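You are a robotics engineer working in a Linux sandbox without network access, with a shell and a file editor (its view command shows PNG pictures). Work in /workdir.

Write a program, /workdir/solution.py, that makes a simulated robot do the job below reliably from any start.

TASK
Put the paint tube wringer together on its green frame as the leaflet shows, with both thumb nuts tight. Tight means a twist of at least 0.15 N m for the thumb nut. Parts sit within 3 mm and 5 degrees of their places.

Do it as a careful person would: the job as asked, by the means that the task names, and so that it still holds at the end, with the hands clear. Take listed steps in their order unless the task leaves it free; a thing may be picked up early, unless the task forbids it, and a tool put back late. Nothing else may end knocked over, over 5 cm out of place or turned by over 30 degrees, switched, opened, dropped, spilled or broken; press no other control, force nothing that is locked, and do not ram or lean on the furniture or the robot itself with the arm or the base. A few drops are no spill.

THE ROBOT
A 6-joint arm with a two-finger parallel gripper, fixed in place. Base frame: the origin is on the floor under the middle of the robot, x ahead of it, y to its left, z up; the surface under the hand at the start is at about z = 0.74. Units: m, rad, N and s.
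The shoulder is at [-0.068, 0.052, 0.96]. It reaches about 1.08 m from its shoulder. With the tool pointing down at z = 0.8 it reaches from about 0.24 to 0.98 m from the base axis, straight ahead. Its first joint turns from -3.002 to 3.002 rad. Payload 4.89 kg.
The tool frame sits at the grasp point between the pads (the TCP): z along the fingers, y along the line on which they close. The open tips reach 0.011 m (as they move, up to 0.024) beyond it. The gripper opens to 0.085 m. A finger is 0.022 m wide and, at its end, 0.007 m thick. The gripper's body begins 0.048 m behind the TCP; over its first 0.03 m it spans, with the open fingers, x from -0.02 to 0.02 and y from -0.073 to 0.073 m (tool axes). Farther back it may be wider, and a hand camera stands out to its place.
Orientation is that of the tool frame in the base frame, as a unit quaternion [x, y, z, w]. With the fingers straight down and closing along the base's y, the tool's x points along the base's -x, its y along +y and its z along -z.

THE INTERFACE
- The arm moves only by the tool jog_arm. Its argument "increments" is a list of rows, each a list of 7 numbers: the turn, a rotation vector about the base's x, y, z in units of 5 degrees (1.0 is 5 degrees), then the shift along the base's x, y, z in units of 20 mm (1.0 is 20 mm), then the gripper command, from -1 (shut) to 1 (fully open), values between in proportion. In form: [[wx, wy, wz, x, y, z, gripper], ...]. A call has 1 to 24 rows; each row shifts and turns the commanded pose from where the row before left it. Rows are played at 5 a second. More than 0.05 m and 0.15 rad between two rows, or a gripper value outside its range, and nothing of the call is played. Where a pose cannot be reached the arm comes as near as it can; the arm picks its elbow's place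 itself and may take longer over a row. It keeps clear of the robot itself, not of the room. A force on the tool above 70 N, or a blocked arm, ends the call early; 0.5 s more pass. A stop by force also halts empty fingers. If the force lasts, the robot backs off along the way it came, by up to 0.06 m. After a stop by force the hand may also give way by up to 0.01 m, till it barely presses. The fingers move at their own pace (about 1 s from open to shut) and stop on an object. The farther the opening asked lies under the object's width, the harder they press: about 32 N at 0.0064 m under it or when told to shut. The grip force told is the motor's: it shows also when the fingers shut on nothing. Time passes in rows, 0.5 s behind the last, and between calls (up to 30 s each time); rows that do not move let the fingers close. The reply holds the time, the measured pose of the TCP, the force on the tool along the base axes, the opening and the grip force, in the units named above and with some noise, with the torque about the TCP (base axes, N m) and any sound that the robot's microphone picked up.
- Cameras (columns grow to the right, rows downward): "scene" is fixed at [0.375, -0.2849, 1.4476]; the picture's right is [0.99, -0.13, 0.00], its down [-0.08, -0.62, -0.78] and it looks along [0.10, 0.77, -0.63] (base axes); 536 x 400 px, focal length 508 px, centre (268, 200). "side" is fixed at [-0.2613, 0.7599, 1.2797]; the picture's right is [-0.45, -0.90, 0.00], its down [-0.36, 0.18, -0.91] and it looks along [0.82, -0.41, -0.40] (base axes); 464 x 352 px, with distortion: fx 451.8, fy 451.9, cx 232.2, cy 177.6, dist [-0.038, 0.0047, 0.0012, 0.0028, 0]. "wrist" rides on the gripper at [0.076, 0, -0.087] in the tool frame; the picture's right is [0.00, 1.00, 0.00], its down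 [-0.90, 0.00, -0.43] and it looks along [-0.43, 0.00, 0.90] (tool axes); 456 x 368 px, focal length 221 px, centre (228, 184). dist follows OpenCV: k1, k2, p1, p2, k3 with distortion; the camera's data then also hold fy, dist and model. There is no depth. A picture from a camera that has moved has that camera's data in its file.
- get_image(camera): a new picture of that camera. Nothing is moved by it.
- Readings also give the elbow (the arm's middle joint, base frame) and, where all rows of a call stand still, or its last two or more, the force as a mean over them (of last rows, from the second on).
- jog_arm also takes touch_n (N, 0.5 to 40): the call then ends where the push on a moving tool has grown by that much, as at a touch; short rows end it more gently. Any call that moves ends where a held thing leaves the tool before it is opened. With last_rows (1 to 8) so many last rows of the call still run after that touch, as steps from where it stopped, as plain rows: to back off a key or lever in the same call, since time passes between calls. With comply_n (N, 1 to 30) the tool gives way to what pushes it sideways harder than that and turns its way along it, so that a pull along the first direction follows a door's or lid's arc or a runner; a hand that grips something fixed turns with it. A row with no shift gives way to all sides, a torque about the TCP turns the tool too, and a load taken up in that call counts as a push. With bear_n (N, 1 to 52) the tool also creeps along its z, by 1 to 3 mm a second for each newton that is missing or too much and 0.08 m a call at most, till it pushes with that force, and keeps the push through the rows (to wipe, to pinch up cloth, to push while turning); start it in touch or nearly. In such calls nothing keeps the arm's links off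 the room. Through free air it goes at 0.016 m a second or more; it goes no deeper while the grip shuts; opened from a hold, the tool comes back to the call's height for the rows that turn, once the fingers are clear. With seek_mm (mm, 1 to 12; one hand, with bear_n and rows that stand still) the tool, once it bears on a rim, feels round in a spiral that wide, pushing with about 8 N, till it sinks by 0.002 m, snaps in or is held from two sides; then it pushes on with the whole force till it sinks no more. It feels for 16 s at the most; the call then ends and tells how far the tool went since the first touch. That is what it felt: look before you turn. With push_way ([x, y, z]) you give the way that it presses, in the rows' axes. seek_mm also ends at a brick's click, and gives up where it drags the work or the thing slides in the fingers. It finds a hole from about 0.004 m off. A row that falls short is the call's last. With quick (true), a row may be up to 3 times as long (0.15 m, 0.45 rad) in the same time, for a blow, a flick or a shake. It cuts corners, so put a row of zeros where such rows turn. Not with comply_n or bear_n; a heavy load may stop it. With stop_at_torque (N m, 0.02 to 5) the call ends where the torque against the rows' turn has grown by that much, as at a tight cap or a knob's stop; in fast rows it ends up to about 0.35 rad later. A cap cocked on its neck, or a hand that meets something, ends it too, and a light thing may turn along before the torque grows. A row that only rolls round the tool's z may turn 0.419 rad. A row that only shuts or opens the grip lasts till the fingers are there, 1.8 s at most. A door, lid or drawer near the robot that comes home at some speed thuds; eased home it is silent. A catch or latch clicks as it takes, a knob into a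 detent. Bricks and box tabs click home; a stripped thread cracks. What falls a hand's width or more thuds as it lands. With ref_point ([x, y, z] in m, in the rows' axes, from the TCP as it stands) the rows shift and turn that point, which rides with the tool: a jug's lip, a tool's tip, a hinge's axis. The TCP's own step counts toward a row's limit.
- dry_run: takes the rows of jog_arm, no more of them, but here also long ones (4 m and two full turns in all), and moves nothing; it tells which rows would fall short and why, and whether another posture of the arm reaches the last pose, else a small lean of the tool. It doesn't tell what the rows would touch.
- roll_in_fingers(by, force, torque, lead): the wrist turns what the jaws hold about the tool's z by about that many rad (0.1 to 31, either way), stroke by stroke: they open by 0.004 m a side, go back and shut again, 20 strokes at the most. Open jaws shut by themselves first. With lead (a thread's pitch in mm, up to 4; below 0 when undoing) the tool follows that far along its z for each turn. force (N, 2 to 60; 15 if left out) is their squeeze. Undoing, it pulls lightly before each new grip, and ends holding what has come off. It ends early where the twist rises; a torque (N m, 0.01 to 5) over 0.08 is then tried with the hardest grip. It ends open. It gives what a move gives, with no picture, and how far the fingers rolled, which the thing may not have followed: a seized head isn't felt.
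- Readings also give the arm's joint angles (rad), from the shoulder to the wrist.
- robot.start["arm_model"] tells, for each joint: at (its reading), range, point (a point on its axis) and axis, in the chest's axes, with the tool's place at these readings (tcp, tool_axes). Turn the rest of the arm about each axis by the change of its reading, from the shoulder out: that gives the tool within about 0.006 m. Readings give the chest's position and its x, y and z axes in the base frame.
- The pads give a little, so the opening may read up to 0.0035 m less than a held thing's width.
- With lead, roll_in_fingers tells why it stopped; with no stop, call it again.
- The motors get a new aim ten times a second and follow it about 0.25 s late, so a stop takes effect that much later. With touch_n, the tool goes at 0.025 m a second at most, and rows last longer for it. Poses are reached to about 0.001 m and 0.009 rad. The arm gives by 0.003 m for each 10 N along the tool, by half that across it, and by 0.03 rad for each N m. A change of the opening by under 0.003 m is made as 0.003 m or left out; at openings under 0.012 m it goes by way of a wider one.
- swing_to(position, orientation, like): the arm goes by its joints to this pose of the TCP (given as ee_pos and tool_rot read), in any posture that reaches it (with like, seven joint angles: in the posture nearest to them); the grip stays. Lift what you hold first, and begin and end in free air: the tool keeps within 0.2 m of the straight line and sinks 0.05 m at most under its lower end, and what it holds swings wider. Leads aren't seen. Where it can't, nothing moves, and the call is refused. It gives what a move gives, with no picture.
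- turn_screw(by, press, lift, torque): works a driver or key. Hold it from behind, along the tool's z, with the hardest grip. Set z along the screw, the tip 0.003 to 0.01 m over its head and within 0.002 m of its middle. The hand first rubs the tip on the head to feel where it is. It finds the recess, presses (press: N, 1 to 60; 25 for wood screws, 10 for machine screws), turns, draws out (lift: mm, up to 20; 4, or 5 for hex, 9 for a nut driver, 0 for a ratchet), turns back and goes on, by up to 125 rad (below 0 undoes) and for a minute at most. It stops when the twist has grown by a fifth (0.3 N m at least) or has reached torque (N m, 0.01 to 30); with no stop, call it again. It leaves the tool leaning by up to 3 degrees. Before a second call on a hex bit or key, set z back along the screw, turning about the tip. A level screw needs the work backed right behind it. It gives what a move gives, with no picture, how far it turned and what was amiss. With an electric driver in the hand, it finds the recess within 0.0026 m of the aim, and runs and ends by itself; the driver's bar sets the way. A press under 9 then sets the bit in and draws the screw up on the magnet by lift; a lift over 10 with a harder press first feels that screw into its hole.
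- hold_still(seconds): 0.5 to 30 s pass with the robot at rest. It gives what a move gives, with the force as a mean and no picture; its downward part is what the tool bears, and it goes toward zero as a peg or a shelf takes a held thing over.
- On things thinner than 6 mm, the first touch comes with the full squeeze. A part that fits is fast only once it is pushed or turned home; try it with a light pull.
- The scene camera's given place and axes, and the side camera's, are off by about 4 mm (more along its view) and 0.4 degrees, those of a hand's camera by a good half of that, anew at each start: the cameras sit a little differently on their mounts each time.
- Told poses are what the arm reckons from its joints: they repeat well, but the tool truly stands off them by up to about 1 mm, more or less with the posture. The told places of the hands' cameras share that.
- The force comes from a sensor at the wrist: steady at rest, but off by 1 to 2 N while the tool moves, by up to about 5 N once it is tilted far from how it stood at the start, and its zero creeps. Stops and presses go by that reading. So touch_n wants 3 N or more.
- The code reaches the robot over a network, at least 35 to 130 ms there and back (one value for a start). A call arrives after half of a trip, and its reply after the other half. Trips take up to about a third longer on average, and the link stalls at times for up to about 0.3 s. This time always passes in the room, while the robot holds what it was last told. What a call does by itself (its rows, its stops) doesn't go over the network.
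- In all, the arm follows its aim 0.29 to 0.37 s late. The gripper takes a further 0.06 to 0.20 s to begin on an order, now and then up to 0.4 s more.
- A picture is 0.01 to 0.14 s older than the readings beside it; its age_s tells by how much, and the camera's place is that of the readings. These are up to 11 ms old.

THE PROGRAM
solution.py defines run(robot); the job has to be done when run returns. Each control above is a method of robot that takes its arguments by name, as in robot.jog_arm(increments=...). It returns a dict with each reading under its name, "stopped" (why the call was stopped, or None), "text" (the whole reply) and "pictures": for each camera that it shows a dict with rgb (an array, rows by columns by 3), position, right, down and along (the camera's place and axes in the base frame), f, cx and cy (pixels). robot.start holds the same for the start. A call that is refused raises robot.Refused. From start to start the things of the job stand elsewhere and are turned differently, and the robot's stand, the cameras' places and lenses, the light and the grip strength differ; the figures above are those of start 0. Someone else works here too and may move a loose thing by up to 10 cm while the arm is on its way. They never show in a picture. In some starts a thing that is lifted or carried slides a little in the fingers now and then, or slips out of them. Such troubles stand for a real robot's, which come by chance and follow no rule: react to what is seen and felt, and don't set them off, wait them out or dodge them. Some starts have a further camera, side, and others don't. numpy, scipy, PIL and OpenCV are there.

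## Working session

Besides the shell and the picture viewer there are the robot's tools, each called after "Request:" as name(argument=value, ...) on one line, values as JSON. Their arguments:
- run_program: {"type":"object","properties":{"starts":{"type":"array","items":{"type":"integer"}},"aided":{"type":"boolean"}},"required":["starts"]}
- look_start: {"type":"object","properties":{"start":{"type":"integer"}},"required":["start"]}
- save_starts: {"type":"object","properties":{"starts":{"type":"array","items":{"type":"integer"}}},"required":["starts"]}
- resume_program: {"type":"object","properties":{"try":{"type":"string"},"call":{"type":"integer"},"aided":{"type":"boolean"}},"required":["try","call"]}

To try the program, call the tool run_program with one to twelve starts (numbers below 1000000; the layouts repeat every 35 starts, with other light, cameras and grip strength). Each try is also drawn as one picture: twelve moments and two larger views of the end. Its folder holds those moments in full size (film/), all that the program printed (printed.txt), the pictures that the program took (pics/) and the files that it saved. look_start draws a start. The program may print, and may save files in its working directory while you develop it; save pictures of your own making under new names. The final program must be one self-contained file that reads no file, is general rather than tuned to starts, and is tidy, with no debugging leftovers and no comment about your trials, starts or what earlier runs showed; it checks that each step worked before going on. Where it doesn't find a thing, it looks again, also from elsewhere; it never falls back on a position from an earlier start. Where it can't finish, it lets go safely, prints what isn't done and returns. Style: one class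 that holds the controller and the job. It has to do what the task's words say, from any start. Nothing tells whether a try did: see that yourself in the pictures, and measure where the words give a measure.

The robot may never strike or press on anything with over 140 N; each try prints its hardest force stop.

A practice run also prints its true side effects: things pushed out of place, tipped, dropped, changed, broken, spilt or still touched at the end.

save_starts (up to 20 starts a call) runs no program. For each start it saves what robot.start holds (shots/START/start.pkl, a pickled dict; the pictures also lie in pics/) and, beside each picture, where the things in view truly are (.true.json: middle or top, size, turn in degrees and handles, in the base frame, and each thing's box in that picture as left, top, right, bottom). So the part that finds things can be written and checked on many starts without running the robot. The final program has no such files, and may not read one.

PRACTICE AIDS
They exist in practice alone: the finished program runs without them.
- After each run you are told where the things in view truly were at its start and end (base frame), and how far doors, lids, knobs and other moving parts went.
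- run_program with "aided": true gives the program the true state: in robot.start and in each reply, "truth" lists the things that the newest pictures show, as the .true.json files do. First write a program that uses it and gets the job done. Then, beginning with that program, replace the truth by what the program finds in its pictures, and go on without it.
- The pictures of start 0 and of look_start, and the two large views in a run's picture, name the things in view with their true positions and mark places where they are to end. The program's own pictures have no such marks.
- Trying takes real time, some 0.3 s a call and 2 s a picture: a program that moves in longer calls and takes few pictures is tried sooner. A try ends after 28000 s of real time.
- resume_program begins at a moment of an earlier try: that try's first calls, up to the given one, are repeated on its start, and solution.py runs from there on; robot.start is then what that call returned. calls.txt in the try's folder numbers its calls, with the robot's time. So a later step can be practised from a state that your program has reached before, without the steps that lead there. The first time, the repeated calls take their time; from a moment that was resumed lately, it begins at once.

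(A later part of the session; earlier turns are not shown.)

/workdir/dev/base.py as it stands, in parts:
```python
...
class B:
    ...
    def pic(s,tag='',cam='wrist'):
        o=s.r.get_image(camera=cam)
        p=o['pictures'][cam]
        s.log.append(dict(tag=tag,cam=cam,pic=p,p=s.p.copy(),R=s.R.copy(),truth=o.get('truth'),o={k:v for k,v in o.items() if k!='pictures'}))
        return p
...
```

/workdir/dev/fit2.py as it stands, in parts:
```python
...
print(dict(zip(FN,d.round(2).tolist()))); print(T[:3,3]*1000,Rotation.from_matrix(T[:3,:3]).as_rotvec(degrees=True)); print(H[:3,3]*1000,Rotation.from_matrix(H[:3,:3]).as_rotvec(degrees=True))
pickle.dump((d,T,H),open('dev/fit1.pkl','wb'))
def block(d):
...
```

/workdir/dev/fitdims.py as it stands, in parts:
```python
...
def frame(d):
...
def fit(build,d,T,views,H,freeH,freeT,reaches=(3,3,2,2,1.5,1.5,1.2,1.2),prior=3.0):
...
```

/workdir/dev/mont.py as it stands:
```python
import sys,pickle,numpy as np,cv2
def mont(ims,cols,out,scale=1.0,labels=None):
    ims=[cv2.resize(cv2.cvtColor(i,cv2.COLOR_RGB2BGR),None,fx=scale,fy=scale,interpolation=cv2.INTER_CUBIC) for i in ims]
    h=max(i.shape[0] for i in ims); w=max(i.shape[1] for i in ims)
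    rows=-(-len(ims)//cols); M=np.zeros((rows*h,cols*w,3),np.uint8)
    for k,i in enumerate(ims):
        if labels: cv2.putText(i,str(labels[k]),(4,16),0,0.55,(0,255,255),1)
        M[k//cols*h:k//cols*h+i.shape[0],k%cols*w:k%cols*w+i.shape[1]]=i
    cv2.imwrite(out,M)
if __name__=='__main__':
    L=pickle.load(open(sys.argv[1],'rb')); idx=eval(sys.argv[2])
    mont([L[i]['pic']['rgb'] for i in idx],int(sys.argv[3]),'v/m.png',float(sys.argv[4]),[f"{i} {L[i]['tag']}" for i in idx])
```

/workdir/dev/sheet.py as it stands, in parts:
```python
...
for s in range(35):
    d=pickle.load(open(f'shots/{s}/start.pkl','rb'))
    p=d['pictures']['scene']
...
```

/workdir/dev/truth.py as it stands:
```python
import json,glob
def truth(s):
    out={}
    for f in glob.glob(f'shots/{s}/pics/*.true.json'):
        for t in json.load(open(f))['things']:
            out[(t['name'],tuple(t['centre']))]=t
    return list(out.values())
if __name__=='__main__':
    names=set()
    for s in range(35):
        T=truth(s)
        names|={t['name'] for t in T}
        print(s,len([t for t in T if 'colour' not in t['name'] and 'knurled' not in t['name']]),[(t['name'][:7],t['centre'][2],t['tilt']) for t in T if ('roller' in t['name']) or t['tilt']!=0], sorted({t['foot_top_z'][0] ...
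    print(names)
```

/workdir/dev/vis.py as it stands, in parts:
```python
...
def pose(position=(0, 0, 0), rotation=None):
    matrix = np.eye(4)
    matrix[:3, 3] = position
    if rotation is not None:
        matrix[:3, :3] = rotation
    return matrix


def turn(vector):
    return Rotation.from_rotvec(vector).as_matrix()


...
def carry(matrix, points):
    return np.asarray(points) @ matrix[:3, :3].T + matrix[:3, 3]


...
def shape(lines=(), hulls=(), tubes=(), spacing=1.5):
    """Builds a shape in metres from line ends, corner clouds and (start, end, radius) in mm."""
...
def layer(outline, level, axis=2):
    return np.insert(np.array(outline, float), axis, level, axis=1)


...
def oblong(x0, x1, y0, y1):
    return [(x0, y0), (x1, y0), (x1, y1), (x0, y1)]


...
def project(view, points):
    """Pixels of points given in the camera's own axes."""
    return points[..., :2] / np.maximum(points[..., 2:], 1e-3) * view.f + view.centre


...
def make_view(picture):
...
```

View /workdir/v/m.png

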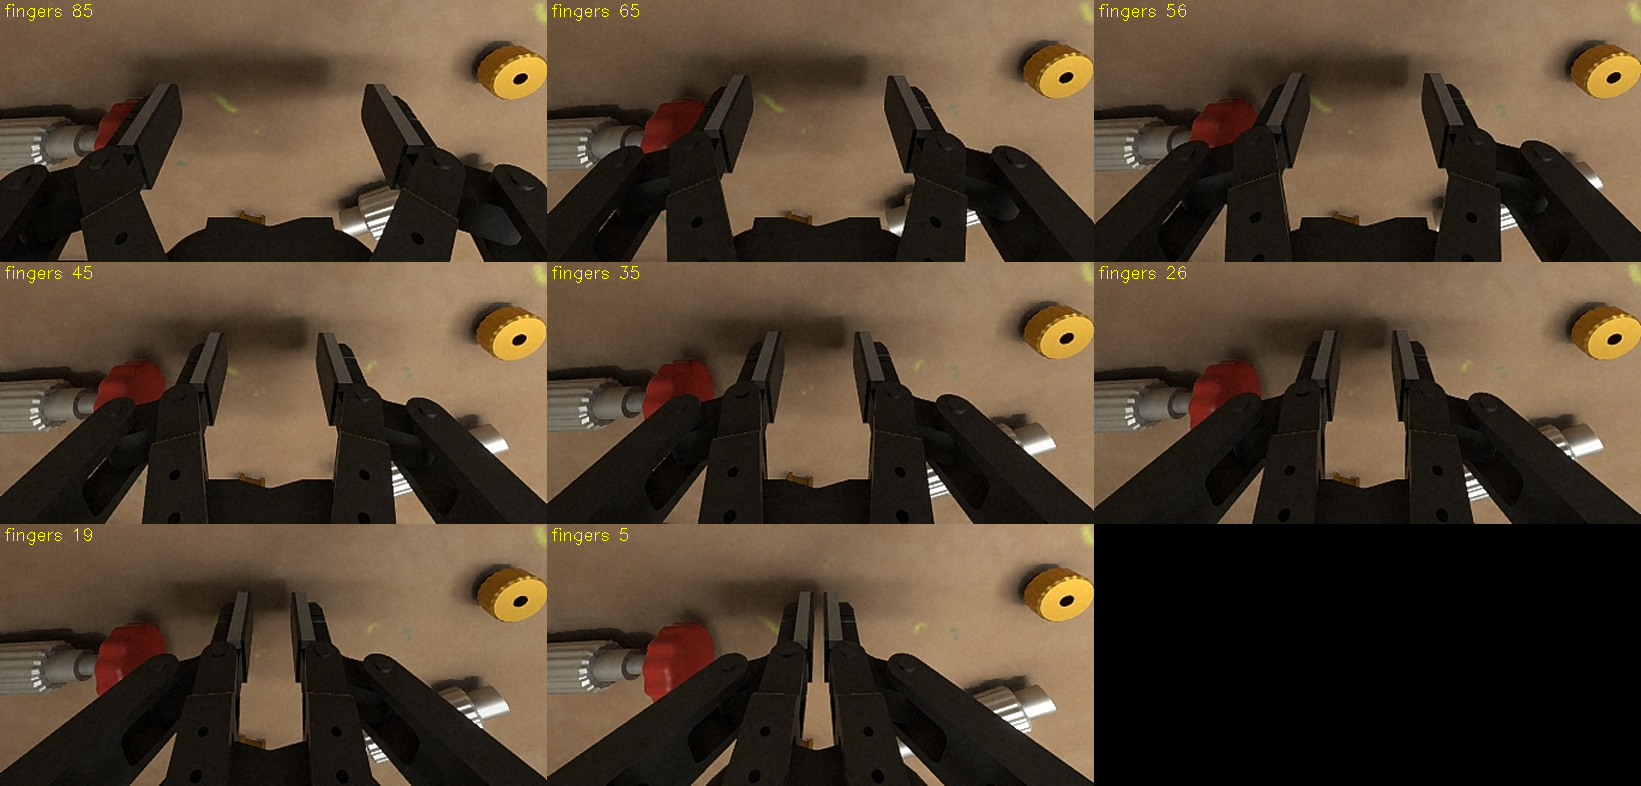

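```bash
cd /workdir; cat > dev/layout.py <<'E'
import sys,pickle; sys.path.insert(0,'dev')
from fitdims import *
from truth import truth
d,_,_=pickle.load(open('dev/fit1.pkl','rb')); M=shape(*frame(d),spacing=4)
def sil(v,m,C,shape_):
    mk=np.zeros(shape_,np.uint8)
    for c in m.corners: cv2.fillConvexPoly(mk,cv2.convexHull((project(v,carry(C,c))*8).round().astype(np.int32)),1,shift=3)
    return mk
out={}
img=np.full((800,1100,3),255,np.uint8)
col={'drive roller':(0,0,255),'upper roller':(128,128,128),'brass spacer':(0,160,220),'thumb nut':(0,220,255),'pressure block':(0,0,0),'bridge plate':(0,150,0)}
def P(x,y): return int(600+x*1200),int(300-y*1200)
for s in range(35):
    st=pickle.load(open(f'shots/{s}/start.pkl','rb')); v=make_view(st['pictures']['scene'])
    I=cv2.GaussianBlur(v.image,(0,0),0.8)+6; g=((np.log(I[...,0]/I[...,1])<-0.12)&(np.log(I[...,1]/I[...,2])>0.0)).astype(np.uint8)
    n,lab,stt,cen=cv2.connectedComponentsWithStats(g); best=(0,)
    for k in range(1,n):
        if stt[k,4]<500: continue
        r=v.told[:3,:3]@np.r_[(cen[k]-v.centre)/v.f,1]; p=v.told[:3,3]+r*(0.775-v.told[2,3])/r[2]
        for yaw in range(0,180,10):
            T=pose([p[0],p[1],0.74],turn([0,0,np.radians(yaw)])); mk=sil(v,M,np.linalg.inv(v.told)@T,g.shape)
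            sc=(mk&g).sum()/(mk|(lab==k)).sum()
            if sc>best[0]: best=(sc,T)
    T=best[1]
    _,T,_=fit(frame,d,T,[v],np.eye(4),False,(0,1,5),(4,3,2,2,1.5),prior=1e-4)
    if T[:2,1]@T[:2,3]<0: T=T@pose(rotation=turn([0,0,np.pi]))
    out[s]=T; rr=[np.hypot(*t['centre'][:2]) for t in truth(s) if t['name'] in col]
    print('S',s,round(best[0],2),T[:2,3],round(np.degrees(np.arctan2(T[1,0],T[0,0]))),'r %.2f %.2f'%(min(rr),max(rr)),'base',carry(np.linalg.inv(T),[0,0,0])[:2])
    for t in truth(s):
        q=carry(np.linalg.inv(T),t['centre']); a=np.radians(t['yaw'])-np.arctan2(T[1,0],T[0,0])
        c=carry(pose(q,turn([0,0,a])),layer(oblong(-t['size'][0]/2,t['size'][0]/2,-t['size'][1]/2,t['size'][1]/2),0))
        cv2.polylines(img,[np.array([P(*x[:2]) for x in c])],True,col.get(t['name'],(255,100,100)),1)
cv2.rectangle(img,P(-.062,-.045),P(.062,.045),(255,0,255),2)
for x in np.arange(-.5,.5,.1): cv2.putText(img,'%.1f'%x,P(x,-.39),0,.5,(0,0,0))
for y in np.arange(-.4,.3,.1): cv2.putText(img,'%.1f'%y,P(-.49,y),0,.5,(0,0,0))
cv2.imwrite('v/m.png',img); pickle.dump(out,open('dev/frames.pkl','wb'))
E
python3 dev/layout.py | grep ^S | paste - -
```

```text
S 0 0.61 [0.64 0.44] -45 r 0.50 0.87 base [-0.14 -0.77]	S 1 0.71 [0.64 0.58] -45 r 0.64 0.92 base [-0.04 -0.86]
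S 2 0.72 [0.54 0.55] -48 r 0.57 0.92 base [ 0.05 -0.77]	S 3 0.44 [0.59 0.51] -60 r 0.55 0.92 base [ 0.14 -0.77]
S 4 0.72 [0.64 0.45] -49 r 0.60 0.91 base [-0.08 -0.78]	S 5 0.72 [0.66 0.56] -42 r 0.65 1.03 base [-0.12 -0.86]
S 6 0.71 [0.61 0.62] -47 r 0.65 0.98 base [ 0.04 -0.87]	S 7 0.64 [0.61 0.56] -32 r 0.58 0.93 base [-0.22 -0.8 ]
S 8 0.68 [0.64 0.45] -44 r 0.60 0.89 base [-0.14 -0.76]	S 9 0.69 [0.68 0.56] -47 r 0.70 1.02 base [-0.06 -0.88]
S 10 0.74 [0.6  0.48] -45 r 0.59 0.86 base [-0.08 -0.77]	S 11 0.74 [0.64 0.45] -48 r 0.60 0.91 base [-0.09 -0.78]
S 12 0.72 [0.6  0.63] -42 r 0.66 1.02 base [-0.03 -0.87]	S 13 0.74 [0.7  0.51] -45 r 0.65 1.02 base [-0.14 -0.86]
S 14 0.77 [ 0.68 -0.47] -90 r 0.62 0.93 base [-0.46 -0.68]	S 15 0.77 [ 0.61 -0.43] -89 r 0.48 0.81 base [-0.43 -0.6 ]
S 16 0.73 [ 0.66 -0.2 ] -91 r 0.55 0.79 base [-0.18 -0.66]	S 17 0.7 [0.71 0.52] -49 r 0.68 1.00 base [-0.08 -0.88]
S 18 0.66 [0.6  0.62] -48 r 0.60 0.99 base [ 0.05 -0.87]	S 19 0.71 [0.6  0.49] -49 r 0.59 0.92 base [-0.03 -0.77]
S 20 0.69 [0.69 0.51] -46 r 0.65 0.99 base [-0.12 -0.85]	S 21 0.73 [ 0.55 -0.53] -135 r 0.63 0.90 base [ 0.01 -0.76]
S 22 0.76 [0.53 0.55] -45 r 0.61 0.93 base [ 0.01 -0.77]	S 23 0.74 [0.68 0.49] -45 r 0.61 0.96 base [-0.14 -0.83]
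S 24 0.7 [ 0.41 -0.67] -134 r 0.56 0.89 base [-0.19 -0.76]	S 25 0.66 [0.56 0.51] -45 r 0.59 0.95 base [-0.04 -0.76]
S 26 0.66 [ 0.62 -0.55] -91 r 0.65 1.00 base [-0.54 -0.63]	S 27 0.76 [0.68 0.63] -42 r 0.68 0.99 base [-0.08 -0.92]
S 28 0.75 [0.61 0.55] -45 r 0.69 0.97 base [-0.04 -0.82]	S 29 0.73 [0.68 0.48] -47 r 0.56 0.96 base [-0.11 -0.83]
S 30 0.72 [ 0.91 -0.04] -90 r 0.73 1.00 base [-0.04 -0.91]	S 31 0.64 [0.64 0.44] -45 r 0.49 0.83 base [-0.14 -0.76]
S 32 0.73 [ 0.87 -0.13] -90 r 0.76 0.97 base [-0.14 -0.87]	S 33 0.7 [0.7  0.59] -45 r 0.70 1.03 base [-0.08 -0.92]
S 34 0.72 [ 0.86 -0.03] -89 r 0.70 1.00 base [-0.04 -0.86]	
```

View /workdir/v/m.png

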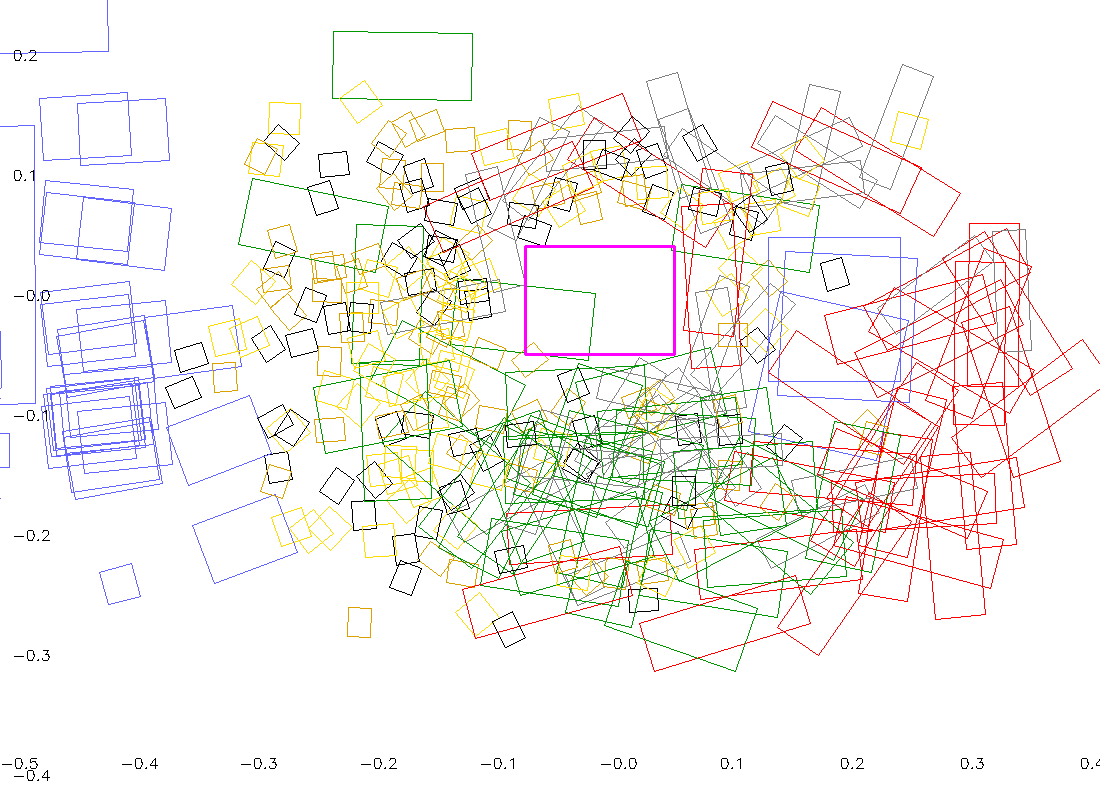

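```bash
cd /workdir; grep -E "^\[0|ee_pos|joint angles|stopp|short" runs/004_start0/printed.txt | paste - - - | cut -c1-220; python3 - <<'E'
import sys,pickle,numpy as np; sys.path.insert(0,'dev')
from truth import truth
np.set_printoptions(suppress=True,precision=4,linewidth=200)
F=pickle.load(open('dev/frames.pkl','rb'))
seen=set()
for s in range(35):
    st=pickle.load(open(f'shots/{s}/start.pkl','rb')); m=st['arm_model']; P=np.array(m['point']); A=np.array(m['axis'])
    n=A[1]; fl=lambda v:np.linalg.norm(v-n*(v@n))
    key=(tuple(np.round(st['chest position'],2)),tuple(P[0].round(3)),round(fl(P[3]-P[1]),3),round(fl(P[4]-P[3]),3),round((P[5]-P[0])@n,3),round((m['tcp']-P[5])@A[5],3),round((m['tcp']-P[5])@A[6],3),str(m['range']))
    if key not in seen: print(s,[np.array(k).tolist() for k in key[:-1]]); seen.add(key)
    far=[(t['name'][:7],round(float(np.hypot(t['centre'][0]-.06,t['centre'][1])),3)) for t in truth(s) if np.hypot(t['centre'][0]-.06,t['centre'][1])>0.9 and t['name'].split()[-1] in('roller','nut','plate','spacer') or t['name']=='pressure block' and np.hypot(t['centre'][0]-.06,t['centre'][1])>0.9]
    if far: print('   ',s,'frame %.3f'%np.hypot(F[s][0,3]-.06,F[s][1,3]),far)
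E
```

```text
[0.75119289 0.53119289 1.04463368] time_s: 3.9	ee_pos: [0.7519, 0.5306, 1.0458]	joint angles: [0.471, 0.764, 0.0, 0.869, 1.96, 1.47, -0.3]
[0.74735289 0.69703289 0.9855098 ] time_s: 5.9	ee_pos: [0.7461, 0.6883, 0.9868]	joint angles: [0.635, 1.255, 0.0, 0.086, 1.682, 1.52, -0.141]
out of reach, approached as far as the arm can: row 5 (row 5: joint 3 at its end (1 is at the shoulder); short by 0.01 m and 0.0 rad)	[0.83219289 0.61219289 0.9855098 ] time_s: 8.0	ee_pos: [0.7738, 0.6614, 0.9864]
joint angles: [0.593, 1.288, 0.0, 0.021, 1.649, 1.506, -0.18]	out of reach, approached as far as the arm can: row 2 (row 2: joint 3 at its end (1 is at the shoulder); short by 0.039 m and 0.0 rad)	[0.91703289 0.52735289 
ee_pos: [0.8007, 0.6329, 0.9859]	joint angles: [0.548, 1.29, 0.0, 0.021, 1.651, 1.489, -0.222]	out of reach, approached as far as the arm can: row 2 (row 2: joint 3 at its end (1 is at the shoulder); short by 0.04 m and 
[0.88903289 0.49935289 0.9281098 ] time_s: 12.2	ee_pos: [0.8892, 0.4991, 0.9283]	joint angles: [0.368, 1.173, 0.0, 0.396, 1.885, 1.435, -0.394]
[0.80419289 0.58419289 0.9281098 ] time_s: 14.7	ee_pos: [0.8043, 0.5836, 0.927]	joint angles: [0.499, 1.061, 0.0, 0.623, 2.012, 1.478, -0.271]
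[0.71935289 0.66903289 0.9281098 ] time_s: 16.4	ee_pos: [0.7191, 0.6695, 0.9291]	joint angles: [0.639, 1.037, 0.0, 0.67, 2.042, 1.525, -0.14]
{'stopped': None, 'text': 'taken', 'taken': '', 'truth': [{'name': 'drive roller', 'centre': [0.588, 0.182, 0.757], 'size': [0.136, 0.042, 0.042], 'yaw': 142.0, 'tilt': 10, 'foot_top_z': [0.728, 0.786]}, {'name': 'upper 
0 [[0.0, 0.0, 0.96], [0.06, 0.0, 0.0], 0.425, 0.392, 0.134, -0.1, 0.242]
    5 frame 0.823 [('drive r', 0.976), ('pressur', 0.918)]
    6 frame 0.832 [('upper r', 0.931)]
    9 frame 0.834 [('upper r', 0.969), ('pressur', 0.915)]
    12 frame 0.831 [('upper r', 0.9), ('pressur', 0.913), ('brass s', 0.989), ('pressur', 0.9)]
    13 frame 0.819 [('drive r', 0.913), ('upper r', 0.965), ('thumb n', 0.973)]
    17 frame 0.833 [('upper r', 0.947), ('brass s', 0.931)]
    18 frame 0.829 [('upper r', 0.945), ('thumb n', 0.941)]
    20 frame 0.814 [('brass s', 0.948), ('thumb n', 0.904)]
    22 frame 0.727 [('thumb n', 0.904)]
    23 frame 0.790 [('pressur', 0.91), ('thumb n', 0.911)]
    25 frame 0.717 [('thumb n', 0.909)]
    26 frame 0.784 [('thumb n', 0.963)]
    27 frame 0.884 [('pressur', 0.954), ('brass s', 0.919), ('thumb n', 0.915)]
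    28 frame 0.776 [('brass s', 0.938), ('thumb n', 0.91)]
    29 frame 0.784 [('pressur', 0.908)]
    30 frame 0.854 [('drive r', 0.939), ('pressur', 0.943)]
    32 frame 0.817 [('upper r', 0.917), ('thumb n', 0.913)]
    33 frame 0.875 [('pressur', 0.988)]
    34 frame 0.798 [('pressur', 0.936), ('thumb n', 0.903)]
```

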